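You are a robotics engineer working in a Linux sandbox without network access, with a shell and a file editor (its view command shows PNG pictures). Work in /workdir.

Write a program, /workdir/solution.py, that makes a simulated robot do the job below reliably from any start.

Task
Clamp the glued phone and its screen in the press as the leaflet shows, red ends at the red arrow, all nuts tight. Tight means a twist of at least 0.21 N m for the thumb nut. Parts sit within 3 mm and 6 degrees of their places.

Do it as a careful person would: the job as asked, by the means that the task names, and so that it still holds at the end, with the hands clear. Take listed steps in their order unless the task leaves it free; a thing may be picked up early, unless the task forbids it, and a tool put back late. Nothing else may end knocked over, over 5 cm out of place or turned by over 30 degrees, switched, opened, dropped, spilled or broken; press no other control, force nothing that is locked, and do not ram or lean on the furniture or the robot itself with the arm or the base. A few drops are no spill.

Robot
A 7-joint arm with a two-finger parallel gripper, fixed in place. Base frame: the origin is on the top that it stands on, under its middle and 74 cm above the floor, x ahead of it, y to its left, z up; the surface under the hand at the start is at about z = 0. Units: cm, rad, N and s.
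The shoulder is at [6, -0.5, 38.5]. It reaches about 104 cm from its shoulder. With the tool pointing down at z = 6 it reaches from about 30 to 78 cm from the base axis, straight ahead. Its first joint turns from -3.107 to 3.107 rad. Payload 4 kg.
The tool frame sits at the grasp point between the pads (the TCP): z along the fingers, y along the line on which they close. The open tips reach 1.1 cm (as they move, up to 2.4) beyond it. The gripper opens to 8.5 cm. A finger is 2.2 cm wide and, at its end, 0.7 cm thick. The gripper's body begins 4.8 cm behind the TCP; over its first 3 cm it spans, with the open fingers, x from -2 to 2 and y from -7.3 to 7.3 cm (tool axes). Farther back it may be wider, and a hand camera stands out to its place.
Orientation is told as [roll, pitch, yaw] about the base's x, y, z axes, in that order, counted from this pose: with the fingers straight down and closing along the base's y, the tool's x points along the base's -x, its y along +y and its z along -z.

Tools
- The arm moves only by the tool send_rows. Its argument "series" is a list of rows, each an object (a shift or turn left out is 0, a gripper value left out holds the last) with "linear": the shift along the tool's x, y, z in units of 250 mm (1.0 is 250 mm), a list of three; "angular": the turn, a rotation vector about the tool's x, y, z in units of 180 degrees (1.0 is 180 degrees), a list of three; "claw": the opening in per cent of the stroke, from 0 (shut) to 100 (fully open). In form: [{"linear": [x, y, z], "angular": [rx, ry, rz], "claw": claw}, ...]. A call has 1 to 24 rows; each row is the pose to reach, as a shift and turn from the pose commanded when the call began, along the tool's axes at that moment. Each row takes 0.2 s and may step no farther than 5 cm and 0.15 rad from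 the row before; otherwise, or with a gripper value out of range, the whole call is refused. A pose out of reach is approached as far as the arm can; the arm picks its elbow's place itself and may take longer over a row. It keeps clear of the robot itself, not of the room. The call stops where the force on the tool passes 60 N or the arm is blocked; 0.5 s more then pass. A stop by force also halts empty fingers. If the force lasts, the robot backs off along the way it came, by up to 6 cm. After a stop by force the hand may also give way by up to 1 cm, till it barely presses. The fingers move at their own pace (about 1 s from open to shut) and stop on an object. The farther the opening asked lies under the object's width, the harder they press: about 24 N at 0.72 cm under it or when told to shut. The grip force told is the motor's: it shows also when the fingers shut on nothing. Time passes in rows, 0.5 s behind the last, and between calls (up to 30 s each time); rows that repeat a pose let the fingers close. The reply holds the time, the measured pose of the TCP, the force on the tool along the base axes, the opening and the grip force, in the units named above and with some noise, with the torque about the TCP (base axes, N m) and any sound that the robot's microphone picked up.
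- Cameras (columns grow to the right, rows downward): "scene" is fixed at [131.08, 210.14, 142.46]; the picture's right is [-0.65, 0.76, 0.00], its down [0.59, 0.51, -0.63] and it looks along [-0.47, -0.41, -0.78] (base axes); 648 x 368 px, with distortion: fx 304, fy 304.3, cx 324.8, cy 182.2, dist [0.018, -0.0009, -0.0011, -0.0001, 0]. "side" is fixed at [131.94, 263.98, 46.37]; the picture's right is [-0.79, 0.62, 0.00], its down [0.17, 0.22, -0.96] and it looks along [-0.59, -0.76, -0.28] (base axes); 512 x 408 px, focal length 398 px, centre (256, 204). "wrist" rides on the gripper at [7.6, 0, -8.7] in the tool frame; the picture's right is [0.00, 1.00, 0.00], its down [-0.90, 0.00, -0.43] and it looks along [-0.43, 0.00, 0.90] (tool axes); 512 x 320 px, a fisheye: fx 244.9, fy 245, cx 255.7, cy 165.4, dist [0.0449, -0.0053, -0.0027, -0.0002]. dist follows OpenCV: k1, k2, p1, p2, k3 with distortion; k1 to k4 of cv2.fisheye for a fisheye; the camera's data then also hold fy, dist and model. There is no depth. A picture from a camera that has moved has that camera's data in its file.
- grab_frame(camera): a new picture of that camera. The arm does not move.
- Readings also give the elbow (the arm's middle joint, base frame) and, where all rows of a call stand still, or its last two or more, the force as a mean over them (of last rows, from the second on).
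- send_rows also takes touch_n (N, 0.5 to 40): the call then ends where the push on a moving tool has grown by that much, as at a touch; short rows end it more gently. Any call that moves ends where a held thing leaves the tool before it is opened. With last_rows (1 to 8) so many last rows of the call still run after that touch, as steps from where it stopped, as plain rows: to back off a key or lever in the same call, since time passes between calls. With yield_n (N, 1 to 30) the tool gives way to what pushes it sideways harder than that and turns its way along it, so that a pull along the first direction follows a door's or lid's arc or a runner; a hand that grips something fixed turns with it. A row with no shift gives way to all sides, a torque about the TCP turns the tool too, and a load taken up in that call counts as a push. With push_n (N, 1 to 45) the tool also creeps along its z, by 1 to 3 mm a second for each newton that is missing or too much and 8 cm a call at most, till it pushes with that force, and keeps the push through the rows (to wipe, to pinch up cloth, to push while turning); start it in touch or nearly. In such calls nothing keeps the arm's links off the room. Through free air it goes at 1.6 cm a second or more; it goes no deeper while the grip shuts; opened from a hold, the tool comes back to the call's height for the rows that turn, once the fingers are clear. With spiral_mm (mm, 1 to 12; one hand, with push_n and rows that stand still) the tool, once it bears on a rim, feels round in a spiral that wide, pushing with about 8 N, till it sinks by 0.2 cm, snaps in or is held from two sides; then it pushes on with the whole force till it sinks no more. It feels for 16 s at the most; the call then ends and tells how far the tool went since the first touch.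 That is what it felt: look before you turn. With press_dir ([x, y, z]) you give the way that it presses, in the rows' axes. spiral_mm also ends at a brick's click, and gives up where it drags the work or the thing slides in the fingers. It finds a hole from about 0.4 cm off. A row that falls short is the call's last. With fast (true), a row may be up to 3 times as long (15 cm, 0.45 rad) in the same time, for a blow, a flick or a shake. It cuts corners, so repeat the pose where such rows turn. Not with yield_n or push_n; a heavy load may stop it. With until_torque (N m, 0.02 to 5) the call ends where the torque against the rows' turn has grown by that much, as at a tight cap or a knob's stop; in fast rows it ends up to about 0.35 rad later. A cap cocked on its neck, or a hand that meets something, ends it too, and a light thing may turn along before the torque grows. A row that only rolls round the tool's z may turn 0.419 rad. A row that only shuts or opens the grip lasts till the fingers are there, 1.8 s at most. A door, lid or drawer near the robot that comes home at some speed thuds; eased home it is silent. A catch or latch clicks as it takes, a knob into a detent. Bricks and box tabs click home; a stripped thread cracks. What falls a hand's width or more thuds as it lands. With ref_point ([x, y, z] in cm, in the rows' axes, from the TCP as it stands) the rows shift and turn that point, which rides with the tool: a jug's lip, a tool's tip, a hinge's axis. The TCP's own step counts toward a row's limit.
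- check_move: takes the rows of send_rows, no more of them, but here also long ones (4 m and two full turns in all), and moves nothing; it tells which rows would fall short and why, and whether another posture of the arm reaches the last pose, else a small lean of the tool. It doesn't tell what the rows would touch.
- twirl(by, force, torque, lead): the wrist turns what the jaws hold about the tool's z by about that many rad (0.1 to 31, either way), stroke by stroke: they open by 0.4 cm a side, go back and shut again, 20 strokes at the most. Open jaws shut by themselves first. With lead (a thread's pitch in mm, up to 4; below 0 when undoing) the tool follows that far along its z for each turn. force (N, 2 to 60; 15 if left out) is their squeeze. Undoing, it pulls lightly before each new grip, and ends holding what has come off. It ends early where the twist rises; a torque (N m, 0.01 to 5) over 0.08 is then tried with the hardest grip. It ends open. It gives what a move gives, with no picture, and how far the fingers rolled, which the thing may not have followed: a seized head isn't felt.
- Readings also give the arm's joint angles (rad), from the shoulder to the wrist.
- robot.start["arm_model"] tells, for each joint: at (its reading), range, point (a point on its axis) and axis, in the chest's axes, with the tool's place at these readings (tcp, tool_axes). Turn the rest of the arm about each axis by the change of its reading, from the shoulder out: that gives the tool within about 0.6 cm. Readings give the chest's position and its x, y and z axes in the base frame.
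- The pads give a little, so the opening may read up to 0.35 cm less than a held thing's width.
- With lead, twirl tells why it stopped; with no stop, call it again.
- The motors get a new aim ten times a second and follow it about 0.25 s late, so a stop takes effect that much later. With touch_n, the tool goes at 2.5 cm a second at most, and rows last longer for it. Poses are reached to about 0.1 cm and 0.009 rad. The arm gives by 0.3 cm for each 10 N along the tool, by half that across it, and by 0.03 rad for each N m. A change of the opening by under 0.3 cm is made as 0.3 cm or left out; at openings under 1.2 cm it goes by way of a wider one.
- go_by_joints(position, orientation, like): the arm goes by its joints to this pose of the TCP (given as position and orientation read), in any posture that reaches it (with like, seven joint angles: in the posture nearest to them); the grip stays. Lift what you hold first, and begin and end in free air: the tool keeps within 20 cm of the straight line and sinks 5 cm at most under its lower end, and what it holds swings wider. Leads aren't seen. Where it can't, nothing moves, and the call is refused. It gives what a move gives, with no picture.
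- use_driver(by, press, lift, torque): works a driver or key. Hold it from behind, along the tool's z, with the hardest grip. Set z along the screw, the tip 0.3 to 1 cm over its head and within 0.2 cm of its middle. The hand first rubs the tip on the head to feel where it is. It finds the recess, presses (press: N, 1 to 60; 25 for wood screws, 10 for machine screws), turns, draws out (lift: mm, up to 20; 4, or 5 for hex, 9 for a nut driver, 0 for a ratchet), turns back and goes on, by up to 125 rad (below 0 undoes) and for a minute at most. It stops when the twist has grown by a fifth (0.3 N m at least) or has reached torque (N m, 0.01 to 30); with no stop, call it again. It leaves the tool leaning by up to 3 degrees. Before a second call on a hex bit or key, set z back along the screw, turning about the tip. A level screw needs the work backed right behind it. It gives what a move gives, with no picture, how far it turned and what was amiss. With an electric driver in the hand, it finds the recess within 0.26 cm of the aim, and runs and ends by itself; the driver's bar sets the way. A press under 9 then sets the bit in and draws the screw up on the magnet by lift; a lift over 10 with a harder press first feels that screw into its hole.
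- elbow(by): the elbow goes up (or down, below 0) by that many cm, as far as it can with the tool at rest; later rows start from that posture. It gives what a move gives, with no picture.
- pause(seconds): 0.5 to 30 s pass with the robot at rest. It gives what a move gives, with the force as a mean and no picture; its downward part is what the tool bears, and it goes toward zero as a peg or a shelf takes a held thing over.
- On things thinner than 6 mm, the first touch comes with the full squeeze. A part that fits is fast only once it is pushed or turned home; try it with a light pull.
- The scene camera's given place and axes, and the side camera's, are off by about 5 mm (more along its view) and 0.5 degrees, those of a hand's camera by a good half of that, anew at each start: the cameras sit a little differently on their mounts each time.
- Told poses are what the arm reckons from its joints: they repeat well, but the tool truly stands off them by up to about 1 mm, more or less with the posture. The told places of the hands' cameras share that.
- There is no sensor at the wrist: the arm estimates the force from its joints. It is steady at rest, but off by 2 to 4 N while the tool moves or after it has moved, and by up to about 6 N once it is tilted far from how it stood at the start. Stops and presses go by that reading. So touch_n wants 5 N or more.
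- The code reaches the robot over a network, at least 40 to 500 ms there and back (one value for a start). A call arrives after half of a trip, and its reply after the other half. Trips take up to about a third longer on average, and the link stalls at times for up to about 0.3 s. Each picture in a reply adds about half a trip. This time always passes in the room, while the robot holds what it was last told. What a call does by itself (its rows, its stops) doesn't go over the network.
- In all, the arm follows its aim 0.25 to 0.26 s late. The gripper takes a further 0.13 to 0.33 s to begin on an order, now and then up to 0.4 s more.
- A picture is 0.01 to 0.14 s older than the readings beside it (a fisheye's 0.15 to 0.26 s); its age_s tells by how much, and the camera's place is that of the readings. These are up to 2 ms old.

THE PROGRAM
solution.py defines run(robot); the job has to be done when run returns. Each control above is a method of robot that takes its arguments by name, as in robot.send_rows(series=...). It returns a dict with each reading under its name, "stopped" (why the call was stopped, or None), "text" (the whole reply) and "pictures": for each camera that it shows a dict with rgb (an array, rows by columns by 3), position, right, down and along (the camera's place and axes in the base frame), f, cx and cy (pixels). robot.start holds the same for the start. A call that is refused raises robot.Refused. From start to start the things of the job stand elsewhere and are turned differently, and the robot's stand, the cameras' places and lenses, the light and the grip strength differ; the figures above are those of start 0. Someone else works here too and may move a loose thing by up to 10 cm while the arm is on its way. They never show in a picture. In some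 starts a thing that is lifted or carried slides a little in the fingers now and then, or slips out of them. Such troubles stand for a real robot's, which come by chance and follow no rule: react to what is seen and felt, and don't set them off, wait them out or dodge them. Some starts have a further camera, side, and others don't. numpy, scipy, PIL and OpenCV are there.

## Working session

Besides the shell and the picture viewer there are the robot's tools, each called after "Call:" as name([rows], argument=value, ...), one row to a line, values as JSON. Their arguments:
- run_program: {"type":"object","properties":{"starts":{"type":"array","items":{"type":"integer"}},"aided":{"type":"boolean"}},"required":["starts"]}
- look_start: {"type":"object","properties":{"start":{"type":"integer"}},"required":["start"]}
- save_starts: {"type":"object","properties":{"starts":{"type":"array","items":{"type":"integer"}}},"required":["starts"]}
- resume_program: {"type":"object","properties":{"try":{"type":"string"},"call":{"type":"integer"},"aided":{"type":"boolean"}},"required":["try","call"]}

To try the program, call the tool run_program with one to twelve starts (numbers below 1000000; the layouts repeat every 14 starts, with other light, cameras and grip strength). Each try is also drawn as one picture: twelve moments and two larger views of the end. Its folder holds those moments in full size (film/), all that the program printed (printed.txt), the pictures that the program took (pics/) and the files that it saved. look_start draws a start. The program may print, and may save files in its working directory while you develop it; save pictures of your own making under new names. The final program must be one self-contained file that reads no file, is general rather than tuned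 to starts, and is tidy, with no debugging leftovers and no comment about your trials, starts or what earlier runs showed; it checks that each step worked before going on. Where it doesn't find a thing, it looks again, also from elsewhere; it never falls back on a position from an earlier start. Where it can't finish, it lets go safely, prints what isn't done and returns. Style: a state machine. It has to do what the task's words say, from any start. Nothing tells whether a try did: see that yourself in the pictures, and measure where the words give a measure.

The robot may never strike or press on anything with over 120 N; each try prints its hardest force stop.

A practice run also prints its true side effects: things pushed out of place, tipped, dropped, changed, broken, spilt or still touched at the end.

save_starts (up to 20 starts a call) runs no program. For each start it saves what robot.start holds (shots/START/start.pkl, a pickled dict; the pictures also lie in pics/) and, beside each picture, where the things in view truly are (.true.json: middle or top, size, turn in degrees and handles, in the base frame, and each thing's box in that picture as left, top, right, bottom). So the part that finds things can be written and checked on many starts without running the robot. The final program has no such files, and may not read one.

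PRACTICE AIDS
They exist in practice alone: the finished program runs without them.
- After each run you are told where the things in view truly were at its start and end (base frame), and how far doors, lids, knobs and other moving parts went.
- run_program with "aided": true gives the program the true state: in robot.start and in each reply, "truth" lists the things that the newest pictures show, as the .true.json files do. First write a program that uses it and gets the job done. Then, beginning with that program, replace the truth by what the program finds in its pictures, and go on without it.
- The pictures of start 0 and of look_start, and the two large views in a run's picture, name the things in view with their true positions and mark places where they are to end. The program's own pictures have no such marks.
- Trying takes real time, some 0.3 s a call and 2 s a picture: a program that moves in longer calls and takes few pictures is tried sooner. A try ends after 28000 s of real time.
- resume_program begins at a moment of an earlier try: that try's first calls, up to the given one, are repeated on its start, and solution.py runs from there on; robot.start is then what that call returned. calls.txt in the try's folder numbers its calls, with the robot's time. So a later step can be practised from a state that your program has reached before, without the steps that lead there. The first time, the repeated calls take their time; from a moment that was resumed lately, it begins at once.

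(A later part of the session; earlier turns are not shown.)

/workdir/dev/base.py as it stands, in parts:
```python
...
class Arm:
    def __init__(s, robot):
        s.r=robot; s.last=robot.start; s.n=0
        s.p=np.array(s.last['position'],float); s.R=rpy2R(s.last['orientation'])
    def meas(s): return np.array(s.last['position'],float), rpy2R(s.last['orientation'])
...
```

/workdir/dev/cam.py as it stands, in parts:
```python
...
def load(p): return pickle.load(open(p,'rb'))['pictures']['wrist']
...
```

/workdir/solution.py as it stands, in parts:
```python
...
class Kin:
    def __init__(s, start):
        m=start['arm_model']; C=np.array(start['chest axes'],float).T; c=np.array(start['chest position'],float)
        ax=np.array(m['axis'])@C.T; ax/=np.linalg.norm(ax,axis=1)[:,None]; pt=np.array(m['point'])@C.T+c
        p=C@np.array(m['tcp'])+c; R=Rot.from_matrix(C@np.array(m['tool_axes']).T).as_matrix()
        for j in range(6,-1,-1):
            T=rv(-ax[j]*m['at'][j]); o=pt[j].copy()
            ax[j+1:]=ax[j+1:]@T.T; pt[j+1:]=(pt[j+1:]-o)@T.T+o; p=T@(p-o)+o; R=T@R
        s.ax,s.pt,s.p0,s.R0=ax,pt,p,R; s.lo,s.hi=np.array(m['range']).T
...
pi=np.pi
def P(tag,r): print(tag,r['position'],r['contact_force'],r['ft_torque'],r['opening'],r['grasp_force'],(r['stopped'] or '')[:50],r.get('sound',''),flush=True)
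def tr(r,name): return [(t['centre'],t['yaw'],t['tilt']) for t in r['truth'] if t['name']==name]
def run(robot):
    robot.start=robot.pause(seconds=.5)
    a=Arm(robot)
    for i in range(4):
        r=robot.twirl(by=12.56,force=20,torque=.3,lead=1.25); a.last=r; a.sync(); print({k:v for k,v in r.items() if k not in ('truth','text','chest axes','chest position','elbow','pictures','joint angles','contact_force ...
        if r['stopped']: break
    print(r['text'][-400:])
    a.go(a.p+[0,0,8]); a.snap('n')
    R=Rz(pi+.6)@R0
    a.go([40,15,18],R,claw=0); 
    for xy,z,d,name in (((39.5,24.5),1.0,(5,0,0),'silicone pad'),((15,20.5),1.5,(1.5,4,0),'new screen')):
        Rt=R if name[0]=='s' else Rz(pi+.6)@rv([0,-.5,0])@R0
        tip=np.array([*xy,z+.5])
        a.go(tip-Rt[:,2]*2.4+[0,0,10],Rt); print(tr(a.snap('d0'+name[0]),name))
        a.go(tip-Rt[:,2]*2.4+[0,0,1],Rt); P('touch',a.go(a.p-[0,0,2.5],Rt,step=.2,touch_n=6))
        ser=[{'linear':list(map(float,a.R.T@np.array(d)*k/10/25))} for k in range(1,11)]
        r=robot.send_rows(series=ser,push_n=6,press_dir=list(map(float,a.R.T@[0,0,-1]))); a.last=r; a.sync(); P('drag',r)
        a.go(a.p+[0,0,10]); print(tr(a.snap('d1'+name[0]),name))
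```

View /workdir/tmp/a.png

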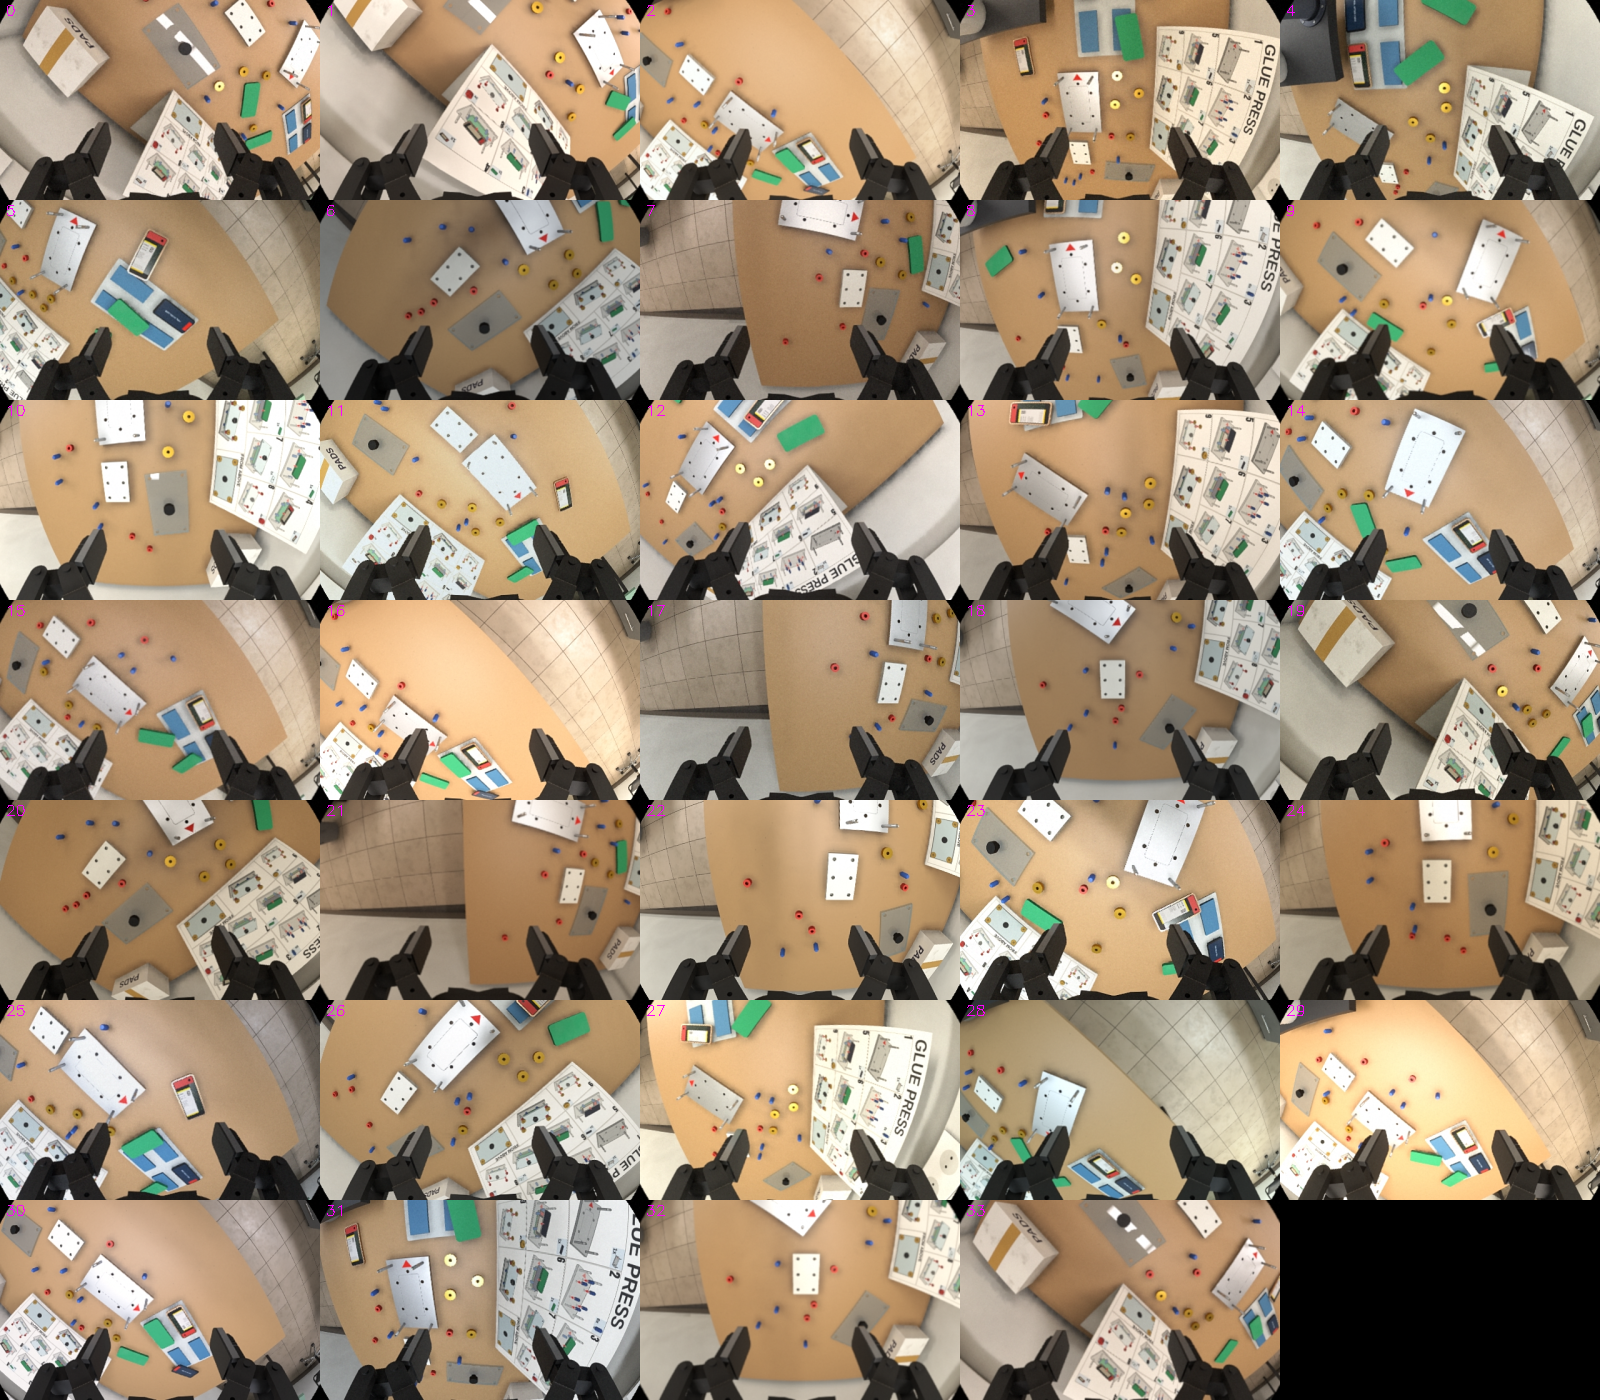

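```bash
mkdir -p /workdir/dev/src; cd /workdir/dev/src
cat > 00_head.py <<'E'
"""Clamps a glued phone and its screen in the repair press, in the leaflet's order.

The wrist camera surveys the table and measures every part before it is taken and before it
is set down. Lengths are in cm, angles in rad, and poses are 4 x 4 matrices in the base frame.
"""
import heapq
import itertools
import math
from dataclasses import dataclass, field
from functools import cached_property

import cv2
import numpy as np
from scipy.spatial.transform import Rotation

X, Y, Z = np.eye(3)
SIGNS = np.array(list(itertools.product((-1, 1), repeat=3)))


class Trouble(Exception):
    """A step did not work out; the state machine decides how to go on."""


E
cat > 10_geometry.py <<'E'
# ---------------------------------------------------------------------------- geometry

def shift(vector):
    vector = np.asarray(vector, float)
    pose = np.broadcast_to(np.eye(4), vector.shape[:-1] + (4, 4)).copy()
    pose[..., :3, 3] = vector
    return pose


def turn(vector):
    vector = np.asarray(vector, float)
    pose = shift(np.zeros_like(vector))
    pose[..., :3, :3] = Rotation.from_rotvec(vector.reshape(-1, 3)).as_matrix().reshape(vector.shape + (3,))
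    return pose


def about(axis, angle):
    return turn(np.multiply.outer(angle, axis))


def level(x, y, z, yaw):
    return shift([x, y, z]) @ about(Z, yaw)


def yaw_of(pose):
    return np.arctan2(pose[..., 1, 0], pose[..., 0, 0])


def tilt_of(pose):
    """The angle between the pose's z axis and the vertical, either way up."""
    return np.arccos(np.clip(np.abs(pose[..., 2, 2]), 0, 1))


def rotation_of(pose):
    return Rotation.from_matrix(pose[..., :3, :3].reshape(-1, 3, 3)).as_rotvec().reshape(pose.shape[:-2] + (3,))


def invert(pose):
    return np.linalg.inv(pose)


def apply(pose, points):
    return np.asarray(points, float) @ np.swapaxes(pose[..., :3, :3], -1, -2) + pose[..., None, :3, 3]


def norm(vectors):
    return np.linalg.norm(vectors, axis=-1)


def unit(vectors):
    return vectors / np.maximum(norm(vectors), 1e-9)[..., None]


def apart(a, b):
    """The level distance between two poses."""
    return norm(a[..., :2, 3] - b[..., :2, 3])


def between(a, b, fractions):
    """Poses on the straight way from a to b."""
    moved = shift(np.multiply.outer(fractions, b[:3, 3] - a[:3, 3]))
    return moved @ a @ about(rotation_of(invert(a) @ b), fractions)


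def grid(*axes):
    return np.stack(np.meshgrid(*axes, indexing='ij'), -1).reshape(-1, len(axes)).astype(float)


DOWNWARD = about(X, math.pi)


@dataclass
class Solid:
    """A box whose upright edges are rounded off outward by a radius; without a box, a cylinder."""
    pose: np.ndarray
    half: tuple
    radius: float = 0.0

    @classmethod
    def span(cls, x, y, z, radius=0.0):
        ends = np.array([x, y, z], float)
        return cls(shift(ends.mean(1)), tuple(np.ptp(ends, axis=1) / 2), radius)

    @classmethod
    def rod(cls, x, y, z, radius):
        return cls.span((x, x), (y, y), z, radius)

    def moved(self, pose):
        return Solid(pose @ self.pose, self.half, self.radius)

    @property
    def extent(self):
        return np.array(self.half) + (self.radius, self.radius, 0)

    def corners(self):
        return apply(self.pose, SIGNS * self.extent)

    def beads(self, spacing):
        """Points along the upright edges and the rims, as rows of x, y, z and radius."""
        half = np.array(self.half) if self.radius < 1.2 else self.extent * (0.8, 0.8, 1)
        radius = self.radius if self.radius < 1.2 else 0.0
        half[2] = max(half[2] - radius * 0.7, 0)
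        points = grid(*(np.linspace(-h, h, math.ceil(2 * h / spacing) + 1) for h in half))
        points = points[(np.abs(points) > half - 1e-6).sum(1) >= 2]
        return np.c_[apply(self.pose, points), np.full(len(points), radius)]

    def distance(self, points):
        """From points to the surface, below 0 inside."""
        out = np.abs((points - self.pose[:3, 3]) @ self.pose[:3, :3]) - self.half
        x, y, z = out[..., 0], out[..., 1], out[..., 2]
        side = np.hypot(np.maximum(x, 0), np.maximum(y, 0)) + np.minimum(np.maximum(x, y), 0) - self.radius
        return np.hypot(np.maximum(side, 0), np.maximum(z, 0)) + np.minimum(np.maximum(side, z), 0)

    def hides(self, eye, points):
        """Whether the solid lies between the eye and each point."""
        origin = (eye - self.pose[:3, 3]) @ self.pose[:3, :3]
        way = (points - eye) @ self.pose[:3, :3] + 1e-9
        near, far = (-self.extent - origin) / way, (self.extent - origin) / way
        enter, leave = np.minimum(near, far).max(-1), np.maximum(near, far).min(-1)
        return (enter < leave) & (enter < 1) & (leave > 0)


E
cat > 20_robot.py <<'E'
# ---------------------------------------------------------------------------- the robot's body

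STROKE = 8.52
STAND = [
    Solid.span((-9.1, 11.9), (-13, 21.5), (7, 10)),
    Solid.rod(0, 0, (0, 7), 12),
    Solid.rod(6, 0, (10, 43), 4.7),
    Solid.rod(-6, 17, (10, 11.5), 4.5),
    Solid.rod(-6, 17, (10, 110), 2.6),
]


def tip_reach(opening):
    """How far the finger tips stand out beyond the TCP."""
    return float(np.interp(opening, (0, 1.72, 3.44, 5.12, 6.85, 8.53), (2.39, 2.4, 2.31, 2.06, 1.68, 1.08)))


def finger_solids(opening):
    inner, tip = opening / 2, tip_reach(opening)
    links = [(1.1, inner, inner + 0.7, tip - 3.75, tip),
             (0.8, inner, inner + 1.3, tip - 4.0, tip - 0.55),
             (1.55, inner, inner + 2.0, tip - 5.0, tip - 3.7),
             (2.0, inner * 0.8, min(7.7, inner + 3.6), tip - 6.0, tip - 4.3),
             (2.0, inner * 0.5, min(7.7, inner + 5.0), -5.6, tip - 5.6)]
    return [Solid.span((-x, x), (side * y0, side * y1), (z0, z1)) for x, y0, y1, z0, z1 in links for side in (-1, 1)]


PALM = [
    Solid.span((-2.2, 2.2), (-7.5, 7.5), (-10.5, -5.0)),
    Solid.rod(0, 0, (-18, -8.5), 4.5),
    Solid.span((-6.0, -3), (-2.2, 2.2), (-12.7, -8.3)),
    Solid.span((3.7, 10.4), (-2.3, 2.3), (-13.2, -8.2)),
    Solid.span((3.5, 8.6), (-5, 5), (-17.8, -13.9)),
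]


class Kinematics:
    """The seven joints as screws, with a shoulder-elbow-wrist formula to start the solving from."""

    def __init__(self, start):
        model = start['arm_model']
        chest = shift(start['chest position'])
        chest[:3, :3] = Rotation.from_matrix(np.array(start['chest axes']).T).as_matrix()
        tool = shift(model['tcp'])
        tool[:3, :3] = Rotation.from_matrix(np.array(model['tool_axes']).T).as_matrix()
        self.low, self.high = np.array(model['range']).T
        self.axes, self.points = unit(np.array(model['axis'])) @ chest[:3, :3].T, apply(chest, model['point'])
        self.tool = chest @ tool
        self.tool, self.axes, self.points = self.forward(-np.array(model['at']))
        self.shoulder = np.r_[self.points[0, :2], self.points[1, 2]]
        self.lengths = np.diff([*self.points[1::2, 2], self.tool[2, 3]])

    def forward(self, joints):
        """The tool's pose, and each joint's axis and a point on it."""
        pose, axes, points = shift(np.zeros(joints.shape[:-1] + (3,))), [], []
        for axis, point, angle in zip(self.axes, self.points, np.moveaxis(joints, -1, 0)):
            axes.append(pose[..., :3, :3] @ axis)
            points.append(pose[..., :3, :3] @ point + pose[..., :3, 3])
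            screw = np.zeros((4, 4))
            screw[:3, :3] = np.cross(np.eye(3), axis)
            screw[:3, 3] = np.cross(point, axis)
            angle = np.asarray(angle)[..., None, None]
            pose = pose @ (np.eye(4) + np.sin(angle) * screw + (1 - np.cos(angle)) * (screw @ screw))
        return pose @ self.tool, np.stack(axes, -2), np.stack(points, -2)

    def posture(self, tools, swivel, flip):
        """Rough joint angles, with the elbow swung out by swivel and the wrist flipped or not."""
        upper, lower, hand = self.lengths
        wrist = tools[:, :3, 3] - hand * tools[:, :3, 2] - self.shoulder
        elbow = np.arccos(np.clip((norm(wrist) ** 2 - upper ** 2 - lower ** 2) / (2 * upper * lower), -1, 0.99))
        lean = np.arccos(unit(wrist)[:, 2]) - np.arctan2(lower * np.sin(elbow), upper + lower * np.cos(elbow))
        arm = turn(unit(wrist) * np.reshape(swivel, (-1, 1))) @ about(Z, np.arctan2(wrist[:, 1], wrist[:, 0])) @ about(Y, lean)
        rest = np.swapaxes((arm @ about(Y, elbow))[:, :3, :3], 1, 2) @ tools[:, :3, :3] @ self.tool[:3, :3].T

        def split(m, sign):
            return (np.arctan2(sign * m[:, 1, 2], sign * m[:, 0, 2]), sign * np.arccos(np.clip(m[:, 2, 2], -1, 1)),
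                    np.arctan2(sign * m[:, 2, 1], -sign * m[:, 2, 0]))

        a, b, c = split(arm, np.where(arm[:, 2, 0] < 0, 1, -1))
        d, e, f = split(rest, np.where(flip, -1, 1))
        return np.stack([a, b, -c, elbow, -d, e, -f], -1)

    def solve(self, tools, joints, steps=4, spare=0.05):
        """Joint angles for the tool poses, starting from those given, and which of them reach."""
        for step in range(steps + 1):
            joints = np.clip(joints, self.low + spare, self.high - spare)
            poses, axes, points = self.forward(joints)
            error = np.concatenate([tools[..., :3, 3] - poses[..., :3, 3], 30 * rotation_of(tools @ invert(poses))], -1)
            if step < steps:
                columns = np.concatenate([np.cross(axes, poses[..., None, :3, 3] - points), 30 * axes], -1)
                gram = np.swapaxes(columns, -1, -2) @ columns + np.eye(6)
                change = (columns @ np.linalg.solve(gram, error[..., None]))[..., 0]
                joints = joints + change / np.maximum(1, np.abs(change).max(-1, keepdims=True) / 0.4)
        return joints, norm(error) < 0.15

    def beads(self, joints):
        """Spheres that cover the upper arm, the forearm and the wrist."""
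        tools, _, points = self.forward(joints)
        knots = np.stack([points[..., 1, :], points[..., 3, :], points[..., 5, :], tools[..., :3, 3] - 18 * tools[..., :3, 2]], -2)
        places = np.r_[np.linspace(0.3, 1, 7), np.linspace(1, 2, 8)[1:], np.linspace(2, 3, 4)[1:]]
        return np.maximum(1 - np.abs(places[:, None] - np.arange(4)), 0) @ knots, 5.2


class Space:
    """Tells how near the hand, with what it holds, and the arm come to the things around."""

    def __init__(self, kinematics, solids, opening, load=()):
        self.kinematics, self.solids = kinematics, solids
        self.hand = finger_solids(opening) + PALM + list(load)
        self.hand_beads = np.vstack([solid.beads(2.5) for solid in self.hand])
        self.thin = np.vstack([solid.beads(0.8 if solid.radius else 4) for solid in solids if max(solid.half) < 25])

    def hand_gap(self, tools, far=4.0):
        """The least distance, up to far, for each tool pose."""
        gaps = np.full(len(tools), far)
        centres = tools[:, :3, 3] - 5 * tools[:, :3, 2]
        beads = apply(tools, self.hand_beads[:, :3])
        for solid in self.solids:
            near = solid.distance(centres) < 17 + far
            if near.any() and solid.extent[:2].max() > 1.2:
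                gaps[near] = np.minimum(gaps[near], (solid.distance(beads[near]) - self.hand_beads[:, 3]).min(1))
        index, bead = np.nonzero(norm(centres[:, None] - self.thin[:, :3]) < 17 + far)
        local = np.einsum('nji,nj->ni', tools[index, :3, :3], self.thin[bead, :3] - tools[index, :3, 3])
        for solid in self.hand:
            np.minimum.at(gaps, index, solid.distance(local) - self.thin[bead, 3])
        return gaps

    def arm_gap(self, joints):
        beads, radius = self.kinematics.beads(joints)
        return np.min([solid.distance(beads).min(-1) for solid in self.solids if max(solid.half) > 1.2], axis=0) - radius

    def gap(self, joints):
        return np.minimum(self.hand_gap(self.kinematics.forward(joints)[0]), self.arm_gap(joints))


E
cat > ../build.py <<'E'
import sys,glob,os
d=os.path.dirname(os.path.abspath(__file__))
src=''.join(open(f).read() for f in sorted(glob.glob(d+'/src/*.py'))).rstrip()+'\n'
open(d+'/core.py','w').write(src)
if len(sys.argv)>1:
    extra='' if sys.argv[1]=='final' else '\n\n'+'\n\n'.join(open(f).read() for f in sys.argv[1:])
    open(d+'/../solution.py','w').write(src+extra)
E
cd /workdir; python3 dev/build.py; cat > tmp/t1.py <<'E'
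import sys; sys.path.insert(0,'/workdir/dev')
from core import *
import pickle,time
s=pickle.load(open('/workdir/shots/0/start.pkl','rb'))
k=Kinematics(s); print(k.shoulder,k.lengths,k.axes.round(2),k.points.round(1),k.tool.round(2))
print(k.forward(np.array(s['joint angles']))[0].round(3))
rng=np.random.default_rng(0)
N=3000
T=shift(np.c_[rng.uniform(20,70,N),rng.uniform(-40,40,N),rng.uniform(2,30,N)])@about(Z,rng.uniform(-3,3,N))@DOWNWARD@about(Y,rng.uniform(-.5,.5,N))
for sw,fl in ((0,0),(.6,0),(0,1),(-1.2,1)):
    t=time.time(); q=k.posture(T,np.full(N,sw),np.full(N,fl,bool)); e=norm(k.forward(q)[0][:,:3,3]-T[:,:3,3]); q2,ok=k.solve(T,q); print(sw,fl,np.median(e),ok.mean(),np.median(abs(q2-q).max(1)),time.time()-t)
t=time.time(); sp=Space(k,STAND+[Solid.span((-200,200),(-200,200),(-10,0))]+[Solid.rod(40+i,3*i,(0,3.8),.7) for i in range(14)],3); print(len(sp.hand_beads),len(sp.thin)); g=sp.hand_gap(T); print(time.time()-t); g=sp.arm_gap(q2); print(time.time()-t)
E
python3 tmp/t1.py
```

```text
[5.99999988e+00 8.80000001e-03 3.84800000e+01] [42.08389559 31.43889569 30.95001246] [[ 0.  0.  1.]
 [ 0.  1.  0.]
 [-0. -0. -1.]
 [ 0.  1.  0.]
 [-0.  0. -1.]
 [ 0.  1.  0.]
 [ 0.  0. -1.]] [[ 6.000e+00  0.000e+00  2.560e+01]
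 [ 6.000e+00 -5.000e-01  3.850e+01]
 [ 6.000e+00 -1.200e+00  5.950e+01]
 [ 6.000e+00 -5.000e-01  8.060e+01]
 [ 6.000e+00  1.000e-01  1.014e+02]
 [ 6.000e+00  1.000e-01  1.120e+02]
 [ 6.000e+00  1.000e-01  1.287e+02]] [[ -1.    -0.    -0.     6.  ]
 [  0.    -1.    -0.     0.15]
 [ -0.    -0.     1.   142.95]
 [  0.     0.     0.     1.  ]]
[[-1.0000e+00  0.0000e+00 -0.0000e+00  4.8324e+01]
 [ 0.0000e+00  1.0000e+00  2.0000e-03 -2.0882e+01]
 [ 0.0000e+00  2.0000e-03 -1.0000e+00  3.2889e+01]
 [ 0.0000e+00  0.0000e+00  0.0000e+00  1.0000e+00]]
0 0 0.12766612001346578 0.8623333333333333 0.002952658598844665 0.1274549961090088
0.6 0 0.9538626470832283 0.8703333333333333 0.021189238414115297 0.11139392852783203
0 1 0.05845291639043791 0.593 0.0034624708458314 0.10909223556518555
-1.2 1 1.5110463003996082 0.844 0.02767901803880707 0.11073064804077148
296 682
0.44213175773620605
0.5209004878997803
```

```bash
cd /workdir; cat > tmp/t2.py <<'E'
import cv2,numpy as np,pickle,sys
sys.path.insert(0,'dev'); from cam import *; from layouts import truth
for n in range(34):
    s=pickle.load(open(f'shots/{n}/start.pkl','rb')); c=s['pictures']['wrist']; im=cv2.GaussianBlur(c['rgb'],(0,0),1.5).astype(float)
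    R,G,B=im.transpose(2,0,1); sat=(R-B)/(R+B+1); hue=(G-B)/(R-B+1e-3)
    m=(sat>.2)&(sat<.5)&(hue>.25)&(hue<.85)&(R>70)&(R<250)
    t=np.median(im[m],0); v=im.sum(2)/3
    w=(abs(sat)<.15)&(v>t.mean()*1.1)&(im.max(2)<250); wh=np.median(im[w],0) if w.any() else np.zeros(3)
    print(n,t,(t/t[1]).round(2),wh,(wh/wh[1]).round(2),(t/t[1]/(wh/wh[1])).round(2),np.percentile(sat[m],[10,50,90]).round(2),np.percentile(hue[m],[10,50,90]).round(2),(R>=253).mean().round(2),im[280:300,100:130].mean((0,1)).round())
E
python3 tmp/t2.py
```

```text
0 [184. 144. 106.] [1.28 1.   0.74] [206. 194. 180.] [1.06 1.   0.93] [1.2  1.   0.79] [0.24 0.27 0.31] [0.46 0.48 0.5 ] 0.02 [39. 35. 32.]
1 [210. 165. 120.] [1.27 1.   0.73] [218. 206. 192.] [1.06 1.   0.93] [1.2  1.   0.78] [0.23 0.27 0.31] [0.47 0.49 0.51] 0.07 [44. 39. 35.]
2 [223. 177. 126.] [1.26 1.   0.71] [233. 215. 189.] [1.08 1.   0.88] [1.16 1.   0.81] [0.24 0.28 0.3 ] [0.51 0.52 0.53] 0.0 [48. 44. 40.]
3 [181. 139.  92.] [1.3  1.   0.66] [212. 195. 171.] [1.09 1.   0.88] [1.2  1.   0.75] [0.22 0.33 0.36] [0.49 0.52 0.53] 0.01 [46. 41. 35.]
4 [172. 139.  97.] [1.24 1.   0.7 ] [207. 203. 187.] [1.02 1.   0.92] [1.21 1.   0.76] [0.24 0.28 0.29] [0.52 0.55 0.56] 0.0 [45. 43. 40.]
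5 [182. 150. 108.] [1.21 1.   0.72] [198. 197. 192.] [1.01 1.   0.97] [1.21 1.   0.74] [0.22 0.26 0.28] [0.53 0.55 0.57] 0.0 [32. 31. 29.]
6 [134. 109.  79.] [1.23 1.   0.72] [157. 159. 156.] [0.99 1.   0.98] [1.25 1.   0.74] [0.22 0.26 0.27] [0.51 0.54 0.55] 0.0 [15. 15. 14.]
7 [152. 115.  81.] [1.32 1.   0.7 ] [171. 155. 143.] [1.1  1.   0.92] [1.2  1.   0.76] [0.26 0.3  0.32] [0.48 0.49 0.51] 0.0 [31. 28. 26.]
8 [176. 140.  99.] [1.26 1.   0.71] [211. 204. 193.] [1.03 1.   0.95] [1.22 1.   0.75] [0.23 0.28 0.3 ] [0.5  0.52 0.53] 0.0 [39. 37. 35.]
9 [198. 157. 111.] [1.26 1.   0.71] [214. 207. 195.] [1.03 1.   0.94] [1.22 1.   0.75] [0.23 0.28 0.31] [0.51 0.53 0.54] 0.02 [48. 45. 41.]
10 [202. 165. 118.] [1.22 1.   0.72] [225. 221. 208.] [1.02 1.   0.94] [1.2  1.   0.76] [0.22 0.26 0.28] [0.53 0.54 0.56] 0.1 [54. 51. 48.]
11 [209. 174. 128.] [1.2  1.   0.74] [222. 227. 221.] [0.98 1.   0.97] [1.23 1.   0.76] [0.21 0.24 0.27] [0.56 0.58 0.6 ] 0.0 [49. 47. 43.]
12 [191. 153. 113.] [1.25 1.   0.74] [220. 214. 206.] [1.03 1.   0.96] [1.21 1.   0.77] [0.22 0.26 0.28] [0.49 0.52 0.53] 0.0 [38. 36. 34.]
13 [185. 144. 102.] [1.28 1.   0.71] [217. 206. 190.] [1.05 1.   0.92] [1.22 1.   0.77] [0.24 0.28 0.32] [0.49 0.51 0.52] 0.01 [38. 35. 31.]
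14 [198. 164. 124.] [1.21 1.   0.76] [210. 200. 186.] [1.05 1.   0.93] [1.15 1.   0.81] [0.21 0.22 0.25] [0.52 0.54 0.56] 0.0 [39. 37. 35.]
15 [183. 145. 107.] [1.26 1.   0.74] [211. 195. 179.] [1.08 1.   0.92] [1.17 1.   0.8 ] [0.22 0.25 0.28] [0.47 0.49 0.51] 0.0 [37. 34. 32.]
16 [237. 187. 135.] [1.27 1.   0.72] [242. 221. 193.] [1.1  1.   0.87] [1.16 1.   0.83] [0.23 0.27 0.29] [0.5  0.51 0.53] 0.31 [55. 50. 44.]
17 [171. 139. 100.] [1.23 1.   0.72] [174. 169. 161.] [1.03 1.   0.95] [1.19 1.   0.76] [0.21 0.26 0.28] [0.53 0.55 0.56] 0.0 [30. 29. 27.]
18 [151. 121.  88.] [1.25 1.   0.73] [173. 171. 164.] [1.01 1.   0.96] [1.23 1.   0.76] [0.22 0.26 0.28] [0.51 0.53 0.54] 0.0 [37. 36. 35.]
19 [178. 144. 101.] [1.24 1.   0.7 ] [194. 187. 170.] [1.04 1.   0.91] [1.19 1.   0.77] [0.24 0.28 0.31] [0.52 0.54 0.56] 0.0 [35. 34. 30.]
20 [156. 119.  79.] [1.31 1.   0.66] [189. 179. 162.] [1.06 1.   0.91] [1.24 1.   0.73] [0.27 0.33 0.34] [0.51 0.52 0.53] 0.0 [28. 25. 21.]
21 [157. 121.  84.] [1.3  1.   0.69] [174. 159. 141.] [1.09 1.   0.89] [1.19 1.   0.78] [0.21 0.31 0.36] [0.48 0.49 0.51] 0.0 [30. 27. 23.]
22 [191. 153. 108.] [1.25 1.   0.71] [198. 192. 178.] [1.03 1.   0.93] [1.21 1.   0.76] [0.23 0.28 0.3 ] [0.53 0.55 0.56] 0.02 [43. 41. 38.]
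23 [215. 177. 130.] [1.21 1.   0.73] [223. 226. 222.] [0.99 1.   0.98] [1.23 1.   0.75] [0.21 0.24 0.27] [0.53 0.55 0.57] 0.03 [45. 42. 37.]
24 [164. 123.  79.] [1.33 1.   0.64] [179. 168. 145.] [1.07 1.   0.86] [1.25 1.   0.74] [0.22 0.35 0.37] [0.5  0.51 0.54] 0.02 [38. 34. 28.]
25 [184. 152. 119.] [1.21 1.   0.78] [214. 210. 214.] [1.02 1.   1.02] [1.19 1.   0.77] [0.2  0.21 0.23] [0.5  0.51 0.53] 0.0 [39. 38. 39.]
26 [175. 142. 101.] [1.23 1.   0.71] [211. 209. 201.] [1.01 1.   0.96] [1.22 1.   0.74] [0.24 0.27 0.28] [0.53 0.55 0.56] 0.01 [35. 34. 32.]
27 [227. 181. 125.] [1.25 1.   0.69] [229. 224. 204.] [1.02 1.   0.91] [1.23 1.   0.76] [0.24 0.28 0.31] [0.53 0.55 0.56] 0.11 [54. 51. 46.]
28 [176. 153. 114.] [1.15 1.   0.75] [206. 203. 181.] [1.01 1.   0.89] [1.13 1.   0.84] [0.21 0.22 0.23] [0.63 0.64 0.65] 0.0 [35. 37. 36.]
29 [212. 168. 121.] [1.26 1.   0.72] [231. 209. 180.] [1.11 1.   0.86] [1.14 1.   0.84] [0.2  0.24 0.31] [0.51 0.54 0.59] 0.4 [56. 50. 43.]
30 [195. 157. 121.] [1.24 1.   0.77] [218. 217. 218.] [1. 1. 1.] [1.24 1.   0.77] [0.21 0.23 0.25] [0.47 0.49 0.51] 0.02 [39. 37. 38.]
31 [172. 143. 107.] [1.2  1.   0.75] [196. 199. 200.] [0.98 1.   1.01] [1.22 1.   0.74] [0.21 0.23 0.25] [0.52 0.54 0.56] 0.0 [29. 30. 30.]
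32 [191. 149. 104.] [1.28 1.   0.7 ] [193. 183. 167.] [1.05 1.   0.91] [1.22 1.   0.76] [0.25 0.29 0.32] [0.51 0.52 0.53] 0.04 [42. 39. 36.]
33 [176. 136.  97.] [1.29 1.   0.71] [200. 186. 172.] [1.08 1.   0.92] [1.2  1.   0.77] [0.24 0.29 0.32] [0.46 0.48 0.51] 0.0 [36. 32. 29.]
```

```bash
cd /workdir/dev/src
cat > 30_arm.py <<'E'
# ---------------------------------------------------------------------------- motion

UPRIGHT_TOOL = np.diag([-1.0, 1.0, -1.0, 1.0])
SWIVELS = (0, 0.4, -0.4, 0.8, -0.8, 1.2, -1.2)


class Arm:
    """Moves the robot and keeps its latest readings."""

    def __init__(self, robot):
        self.robot = robot
        self.kinematics = Kinematics(robot.start)
        self.random = np.random.default_rng(0)
        self.note(robot.start)

    def note(self, reply):
        self.reply = reply
        self.pose = shift(reply['position']) @ turn(Rotation.from_euler('xyz', reply['orientation']).as_rotvec()) @ UPRIGHT_TOOL
        self.joints = np.array(reply['joint angles'])
        self.opening = reply['opening']
        return reply['stopped']

    def rest(self, seconds=0.5):
        self.note(self.robot.pause(seconds=seconds))

    def rows(self, poses):
        steps = invert(self.pose) @ np.asarray(poses)
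        return [{'linear': (step[:3, 3] / 25).tolist(), 'angular': (rotation_of(step) / math.pi).tolist()} for step in steps]

    def send(self, poses, opening=None, **options):
        """Runs one call of rows; returns why it was stopped, or None."""
        claw = {} if opening is None else {'claw': float(np.clip(100 * opening / STROKE, 0, 100))}
        return self.note(self.robot.send_rows(series=[{**row, **claw} for row in self.rows(poses)], **options))

    def glide(self, target, stride=2.0, **options):
        """Moves the tool straight to the target; returns why it was stopped, or None."""
        step = invert(self.pose) @ target
        count = math.ceil(max(norm(step[:3, 3]) / stride, norm(rotation_of(step)) / 0.08, 1))
        poses = between(self.pose, target, np.arange(1, count + 1) / count)
        for first in range(0, count, 24):
            stopped = self.send(poses[first:first + 24], **options)
            if stopped:
                return stopped
        return None

    def grip(self, opening):
        return self.send([self.pose] * 2, opening)

    def postures(self, tools, space):
        """The handiest posture for each tool pose and its cost, which is infinite where there is none."""
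        options = grid(SWIVELS, (0, 1))
        every = np.repeat(tools, len(options), 0)
        swivel, flip = np.tile(options, (len(tools), 1)).T
        joints = self.kinematics.posture(every, swivel, flip > 0)
        cost = np.full(len(every), np.inf)
        likely = np.flatnonzero((np.abs(joints) < self.kinematics.high + 0.05).all(1))
        if len(likely):
            joints[likely], reached = self.kinematics.solve(every[likely], joints[likely])
            room = (self.kinematics.high - np.abs(joints[likely])).clip(max=1)
            gap = space.arm_gap(joints[likely])
            strain = (np.maximum(0, (0.6, 0.3, 0.6, 0.08, 0.9, 0.3, 0.9) - room) ** 2).sum(1)
            cost[likely] = np.where(reached & (gap > 0.5), 0.5 * np.abs(swivel[likely]) + 3 * strain + 0.2 * np.maximum(0, 5 - gap), np.inf)
        cost, joints = cost.reshape(len(tools), -1), joints.reshape(len(tools), -1, 7)
        return joints[np.arange(len(tools)), cost.argmin(1)], cost.min(1)

    def route(self, goal, space, barred):
        """Postures that lead from here to the goal clear of everything, by a lazy search over raised waypoints."""
        kinematics, count = self.kinematics, 60
        ends = np.array([self.joints, goal])
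        end_places, end_gaps = kinematics.forward(ends)[0][:, :3, 3], space.gap(ends)
        share = np.r_[0, 0, 0, 1, 1, 1, self.random.uniform(0, 1, count).round(1)][:, None]
        seeds = ends[0] + share * (ends[1] - ends[0])
        lifts = np.r_[[Z * height for height in (4, 10, 20) * 2], self.random.uniform((-15, -15, 3), (15, 15, 30), (count, 3))]
        tools = shift(lifts) @ kinematics.forward(seeds)[0]
        seeds[6:] += self.random.normal(0, 0.4, (count, 7)) * (0, 0, 1, 0, 1, 0, 0)
        vias = kinematics.solve(tools, seeds, steps=6, spare=0.1)[0]
        nodes = np.r_[ends, vias[space.gap(vias) > np.minimum(end_gaps.min(), 2.0)]]
        places = kinematics.forward(nodes)[0][:, :3, 3]
        lengths = norm((nodes[:, None] - nodes) * (20, 20, 12, 15, 8, 8, 3)) + norm(places[:, None] - places) + 6

        def is_free(a, b):
            if any(np.abs(nodes[[a, b]] - pair).max() < 0.08 for pair in barred):
                return False
            path = np.linspace(nodes[a], nodes[b], int(lengths[a, b] / 2.2) + 2)
            away = norm(kinematics.forward(path)[0][:, None, :3, 3] - end_places)
            return (space.gap(path) >= np.minimum(1.8, (end_gaps - 0.15 + 0.1 * away).min(1))).all()

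        queue, done = [(lengths[0, 1], 0.0, [0])], set()
        while queue:
            _, cost, path = heapq.heappop(queue)
            if path[-1] in done or (len(path) > 1 and not is_free(*path[-2:])):
                continue
            if path[-1] == 1:
                return nodes[path]
            done.add(path[-1])
            for node in set(range(len(nodes))) - done:
                total = cost + lengths[path[-1], node]
                heapq.heappush(queue, (total + lengths[node, 1], total, path + [node]))
        return None

    def travel(self, goal, space):
        """Goes by the joints to a posture; returns why it was stopped, or None."""
        barred = []
        for _ in range(6):
            route = self.route(goal, space, barred)
            if route is None:
                continue
            try:
                for leg in zip(route, route[1:]):
                    pieces = math.ceil(max(np.abs(leg[1] - leg[0])[:6].max() / 0.7, 1))
                    for joints in np.linspace(*leg, pieces + 1)[1:]:
                        tool = self.kinematics.forward(joints)[0]
                        angles = Rotation.from_matrix((tool @ UPRIGHT_TOOL)[:3, :3]).as_euler('xyz')
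                        stopped = self.note(self.robot.go_by_joints(
                            position=tool[:3, 3].tolist(), orientation=angles.tolist(), like=joints.tolist()))
                        if stopped:
                            return stopped
                return None
            except self.robot.Refused:
                barred.append(np.array(leg))
        raise Trouble('there is no free way for the arm')


E
cat > 40_camera.py <<'E'
# ---------------------------------------------------------------------------- the wrist camera

TABLE_COLOUR = np.array([1.22, 1.0, 0.75])


def ramp(values, zero, one):
    return np.clip((values - zero) / (one - zero), 0, 1)


def told_place(picture):
    axes = np.stack([picture['right'], picture['down'], picture['along']], 1)
    return shift(picture['position']) @ turn(Rotation.from_matrix(axes).as_rotvec())


class Camera:
    """The fisheye lens, its place on the hand and its colour balance."""

    def __init__(self, picture, tool):
        self.focal = np.array([picture['f'], picture['fy']])
        self.centre = np.array([picture['cx'], picture['cy']])
        self.bend = np.r_[picture['dist'][::-1], 1]
        self.size = np.array(picture['rgb'].shape[1::-1])
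        self.mount = invert(tool) @ told_place(picture)
        self.correction = np.eye(4)
        self.gain = TABLE_COLOUR / (185, 148, 105)
        self.masks = {}

    def pixels(self, points):
        """Where points in the camera's own frame show."""
        off = np.maximum(norm(points[..., :2]), 1e-9)
        angle = np.minimum(np.arctan2(off, points[..., 2]), 1.6)
        return points[..., :2] * (angle * np.polyval(self.bend, angle ** 2) / off)[..., None] * self.focal + self.centre

    def mask(self, opening):
        """1 where the picture shows the room, 0 on the fingers and outside the lens's circle."""
        key = round(opening, 1)
        if key not in self.masks:
            mask = np.zeros(self.size[::-1], np.uint8)
            cv2.circle(mask, self.centre.astype(int).tolist(), int(1.1 * self.focal[0]), 1, -1)
            for solid in finger_solids(opening) + PALM[:1]:
                outline = self.pixels(apply(invert(self.mount), solid.beads(1.0)[:, :3]))
                cv2.fillConvexPoly(mask, cv2.convexHull(outline.astype(np.int32)), 0)
            self.masks[key] = cv2.erode(mask, np.ones((9, 9)), borderValue=0).astype(np.float32)
        return self.masks[key]

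    def balance(self, views):
        """Scales the colours so that the table's wood gets its known colour."""
        colours = np.vstack([view.rgb[view.mask > 0][::7] for view in views]).astype(float)
        red, green, blue = colours.T
        warmth = (red - blue) / (red + blue + 1)
        wood = colours[(warmth > 0.19) & (warmth < 0.42) & (np.abs(2 * green - red - blue) < 0.4 * (red - blue)) & (red > 60)]
        if len(wood) > 500:
            unclipped = wood[wood[:, 0] < 250]
            tint = np.median(unclipped / unclipped[:, 1:2], 0)
            self.gain = TABLE_COLOUR / (tint * np.median(wood[:, 1]))


def sample(image, pixels):
    """The image's values at pixel positions of any shape, 0 outside."""
    flat = pixels.reshape(-1, 2).astype(np.float32)
    padded = np.resize(flat, (-(-len(flat) // 1024), 1024, 2))
    values = cv2.remap(image, padded, None, cv2.INTER_LINEAR)
    return values.reshape((-1,) + image.shape[2:])[:len(flat)].reshape(pixels.shape[:-1] + image.shape[2:])


class View:
    """One picture, with the place that it was taken from."""

    def __init__(self, camera, picture, tool, opening):
        self.camera, self.tool, self.opening = camera, tool, opening
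        self.rgb, self.told = picture['rgb'], told_place(picture)
        self.mask = camera.mask(opening)

    @property
    def eye(self):
        return self.told @ self.camera.correction

    def pixels(self, points):
        eye = self.eye
        return self.camera.pixels((points - eye[:3, 3]) @ eye[:3, :3])

    def shows(self, points, blockers=()):
        seen = sample(self.mask, self.pixels(points)) > 0.99
        for solid in blockers:
            seen &= ~solid.hides(self.eye[:3, 3], points)
        return seen

    @cached_property
    def colours(self):
        return cv2.GaussianBlur(self.rgb.astype(np.float32), (0, 0), 0.6) * self.camera.gain.astype(np.float32)

    @cached_property
    def wood(self):
        red, green, blue = np.moveaxis(self.colours, -1, 0)
        warmth = (red - blue) / (red + blue + 0.02)
        tint = (2 * green - red - blue) / (red + blue + 0.02)
        return ramp(warmth, 0.11, 0.16) * ramp(warmth, 0.42, 0.34) * ramp(np.abs(tint - 0.02), 0.16, 0.1) * ramp(green, 0.25, 0.4)


E
cat > ../collect1.py <<'E'
import pickle
def snap(arm,cam,log):
    arm.rest(); r=arm.robot.grab_frame(camera='wrist'); p=r['pictures']['wrist']
    log.append(dict(picture=p,tool=arm.pose,opening=arm.opening,joints=arm.joints,truth=r.get('truth')))
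    return View(cam,p,arm.pose,arm.opening)
def table_outline(views):
    cell=1.0; axis=np.arange(-130,150,cell); pts=grid(axis,axis,[0])
    seen=np.array([v.shows(pts,STAND)&(norm(pts-v.eye[:3,3])<135) for v in views]); wood=np.array([sample(v.wood,v.pixels(pts)) for v in views])*seen
    free=((wood.sum(0)>0.5*seen.sum(0))&(seen.any(0))).reshape(len(axis),-1).astype(np.uint8)
    free=cv2.morphologyEx(free,cv2.MORPH_OPEN,np.ones((3,3)))
    n,lab,st,_=cv2.connectedComponentsWithStats(cv2.dilate(free,np.ones((7,7))))
    m=(lab==1+st[1:,4].argmax())&(free>0)
    (cx,cy),(w,h),a=cv2.minAreaRect(pts[m.ravel(),:2].astype(np.float32))
    return Solid(level(cx,cy,-5,math.radians(a)),(w/2,h/2,5))
def run(robot):
    arm=Arm(robot); cam=Camera(robot.start['pictures']['wrist'],arm.pose); log=[]
    log.append(dict(picture=robot.start['pictures']['wrist'],tool=arm.pose,opening=arm.opening,joints=arm.joints,truth=robot.start.get('truth')))
    views=[View(cam,robot.start['pictures']['wrist'],arm.pose,arm.opening)]
    p=arm.pose[:3,3]; print(arm.glide(shift([0,0,40-p[2]])@arm.pose))
    slab=Solid.span((-200,200),(-200,200),(-10,28))
    space=Space(arm.kinematics,STAND+[slab],STROKE)
    az=math.atan2(p[1],p[0]-6); 
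    sgn=-np.sign(arm.joints[6])
    for k in (-1,0,1):
        T=level(6+42*math.cos(az),42*math.sin(az),42,az+k*2.0*sgn)@DOWNWARD
        q,c=arm.postures(T[None],space); print(q.round(2),c,arm.travel(q[0],space),arm.joints)
        views.append(snap(arm,cam,log))
    cam.balance(views)
    for it in range(11):
        table=table_outline(views); print(table.pose[:2,3],yaw_of(table.pose),table.half)
        walls=[]
        for ax in (0,1):
            for s in (-1,1):
                off=np.zeros(3); off[ax]=s*(table.half[ax]+100); w=Solid(table.pose@shift(off),(100,100,200))
                if w.distance(np.zeros(3))>25: walls.append(w)
        space=Space(arm.kinematics,STAND+[slab]+walls,STROKE)
        cells=grid(np.arange(-100,120,5),np.arange(-110,110,5),[0]); cells=cells[(table.distance(cells)<3)&(norm(cells-[6,0,0])<108)&(STAND[1].distance(cells)>1)]
        def quality(eyes):
            loc=apply(invert(eyes),cells); d=norm(loc)
            q=sample(cam.mask(STROKE),cam.pixels(loc))*np.minimum(1,(50/d)**2*eyes[:,None,2,3]/d)
            for s in STAND:
                for i in range(len(eyes)): q[i]*=~s.hides(eyes[i,:3,3],cells)
            return q
        if it in (0,3):
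            g=grid((32,46,60,72),np.arange(-2.4,2.5,.3),np.arange(-2,2.1,1.0),(0,.45,-.45))
            tools=about(Z,g[:,1]); tools=shift([6,0,34])@tools@shift(g[:,:1]*X)@about(Z,g[:,2])@DOWNWARD@about(Y,g[:,3])
            tools=tools[space.hand_gap(tools)>3]; qs,cost=arm.postures(tools,space); ok=np.isfinite(cost); tools,qs,cost=tools[ok],qs[ok],cost[ok]
        Q=quality(tools@cam.mount); have=quality(np.array([v.eye for v in views])).sum(0)
        gain=(np.minimum(Q,np.maximum(0,2-have))*np.exp(-have)).sum(1)/(1+.2*cost)
        b=gain.argmax(); print('gain',gain[b],len(tools),tools[b,:3,3].round(),np.percentile(have,[2,10,50]).round(2))
        try: print(arm.travel(qs[b],space),np.abs(arm.joints-qs[b]).max().round(3))
        except Trouble as e: print(e,qs[b].round(2)); cost[b]=np.inf; continue
        views.append(snap(arm,cam,log))
    pickle.dump(log,open('survey.pkl','wb'))
E
cd /workdir; python3 dev/build.py dev/collect1.py
cat > dev/mock.py <<'E'
import sys,pickle,numpy as np
sys.path.insert(0,'/workdir/dev')
from core import *
class Mock:
    class Refused(Exception): pass
    def __init__(s,n):
        s.start=pickle.load(open(f'/workdir/shots/{n}/start.pkl','rb')); s.k=Kinematics(s.start); s.q=np.array(s.start['joint angles']); s.op=8.51; s.calls=0
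    def rep(s,stopped=None):
        T=s.k.forward(s.q)[0]; s.calls+=1
        return {'stopped':stopped,'position':T[:3,3].tolist(),'orientation':Rotation.from_matrix((T@UPRIGHT_TOOL)[:3,:3]).as_euler('xyz').tolist(),'joint angles':s.q.tolist(),'opening':s.op,'grasp_force':0,'text':'','contact_force':[0,0,0]}
    def pause(s,seconds): return s.rep()
    def go_by_joints(s,position,orientation,like): s.q=np.array(like); return s.rep()
    def send_rows(s,series,**kw):
        T=s.k.forward(s.q)[0]
        for r in series:
            s.q,ok=s.k.solve(T@shift(np.array(r['linear'])*25)@turn(np.array(r['angular'])*np.pi),s.q,spare=0)
            if 'claw' in r: s.op=r['claw']*.0852
        return s.rep()
    def grab_frame(s,camera): return {'pictures':s.start['pictures']}
E
cd tmp; time python3 -c "
import sys; sys.path[:0]=['/workdir','/workdir/dev']
from mock import Mock; import solution; solution.run(Mock(2))"
```

```text
None
[[ 0.87  0.27  0.    1.5  -0.    1.38  2.  ]] [0.50770752] None [ 8.71496843e-01  2.68584109e-01  7.29721962e-04  1.49800391e+00
 -2.02229384e-04  1.37508208e+00  2.00331263e+00]
[[ 0.87  0.27  0.    1.5  -0.    1.38  0.  ]] [0.50789513] None [ 8.71352726e-01  2.68863269e-01  7.85534238e-04  1.49762306e+00
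 -2.17625349e-04  1.37518380e+00  3.51346999e-03]
[[ 0.87  0.27  0.    1.5  -0.    1.38 -2.  ]] [0.50770464] None [ 8.71225064e-01  2.68577810e-01  8.59944712e-04  1.49801108e+00
 -2.37517240e-04  1.37508118e+00 -1.99628317e+00]
[44.11692429 20.42482376] 1.4360249293025646 (60.984310150146484, 27.821678161621094, 5)
gain 41.91951501811244 438 [ 26. -25.  34.] [0.   0.   1.79]
None 0.0
[44.11692429 20.42482376] 1.4360249293025646 (60.984310150146484, 27.821678161621094, 5)
gain 37.85550841499825 438 [ 26. -25.  34.] [0.   0.   2.24]
None 0.0
[44.11692429 20.42482376] 1.4360249293025646 (60.984310150146484, 27.821678161621094, 5)
gain 35.28602603691943 438 [ 26. -25.  34.] [0.   0.   2.69]
None 0.0
[44.11692429 20.42482376] 1.4360249293025646 (60.984310150146484, 27.821678161621094, 5)
gain 33.654036863046535 438 [ 26. -25.  34.] [0.   0.   3.14]
None 0.0
[44.11692429 20.42482376] 1.4360249293025646 (60.984310150146484, 27.821678161621094, 5)
gain 32.58664256745221 438 [ 26. -25.  34.] [0.   0.   3.59]
None 0.0
[44.11692429 20.42482376] 1.4360249293025646 (60.984310150146484, 27.821678161621094, 5)
gain 31.88137277740625 438 [ 26. -25.  34.] [0.   0.   4.04]
None 0.0
[44.11692429 20.42482376] 1.4360249293025646 (60.984310150146484, 27.821678161621094, 5)
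gain 31.39900437081805 438 [ 26. -25.  34.] [0.   0.   4.49]
None 0.0
[44.11692429 20.42482376] 1.4360249293025646 (60.984310150146484, 27.821678161621094, 5)
gain 31.04979533956723 438 [ 26. -25.  34.] [0.   0.   4.94]
None 0.0
[44.11692429 20.42482376] 1.4360249293025646 (60.984310150146484, 27.821678161621094, 5)
gain 30.809944560517195 438 [ 26. -25.  34.] [0.   0.   5.38]
None 0.0
[44.11692429 20.42482376] 1.4360249293025646 (60.984310150146484, 27.821678161621094, 5)
gain 30.638771289087643 438 [ 26. -25.  34.] [0.   0.   5.83]
None 0.0
[44.11692429 20.42482376] 1.4360249293025646 (60.984310150146484, 27.821678161621094, 5)
gain 30.52630664207783 438 [ 26. -25.  34.] [0.   0.   6.28]
None 0.0
real	0m10.628s
user	0m10.509s
sys	0m0.258s
```

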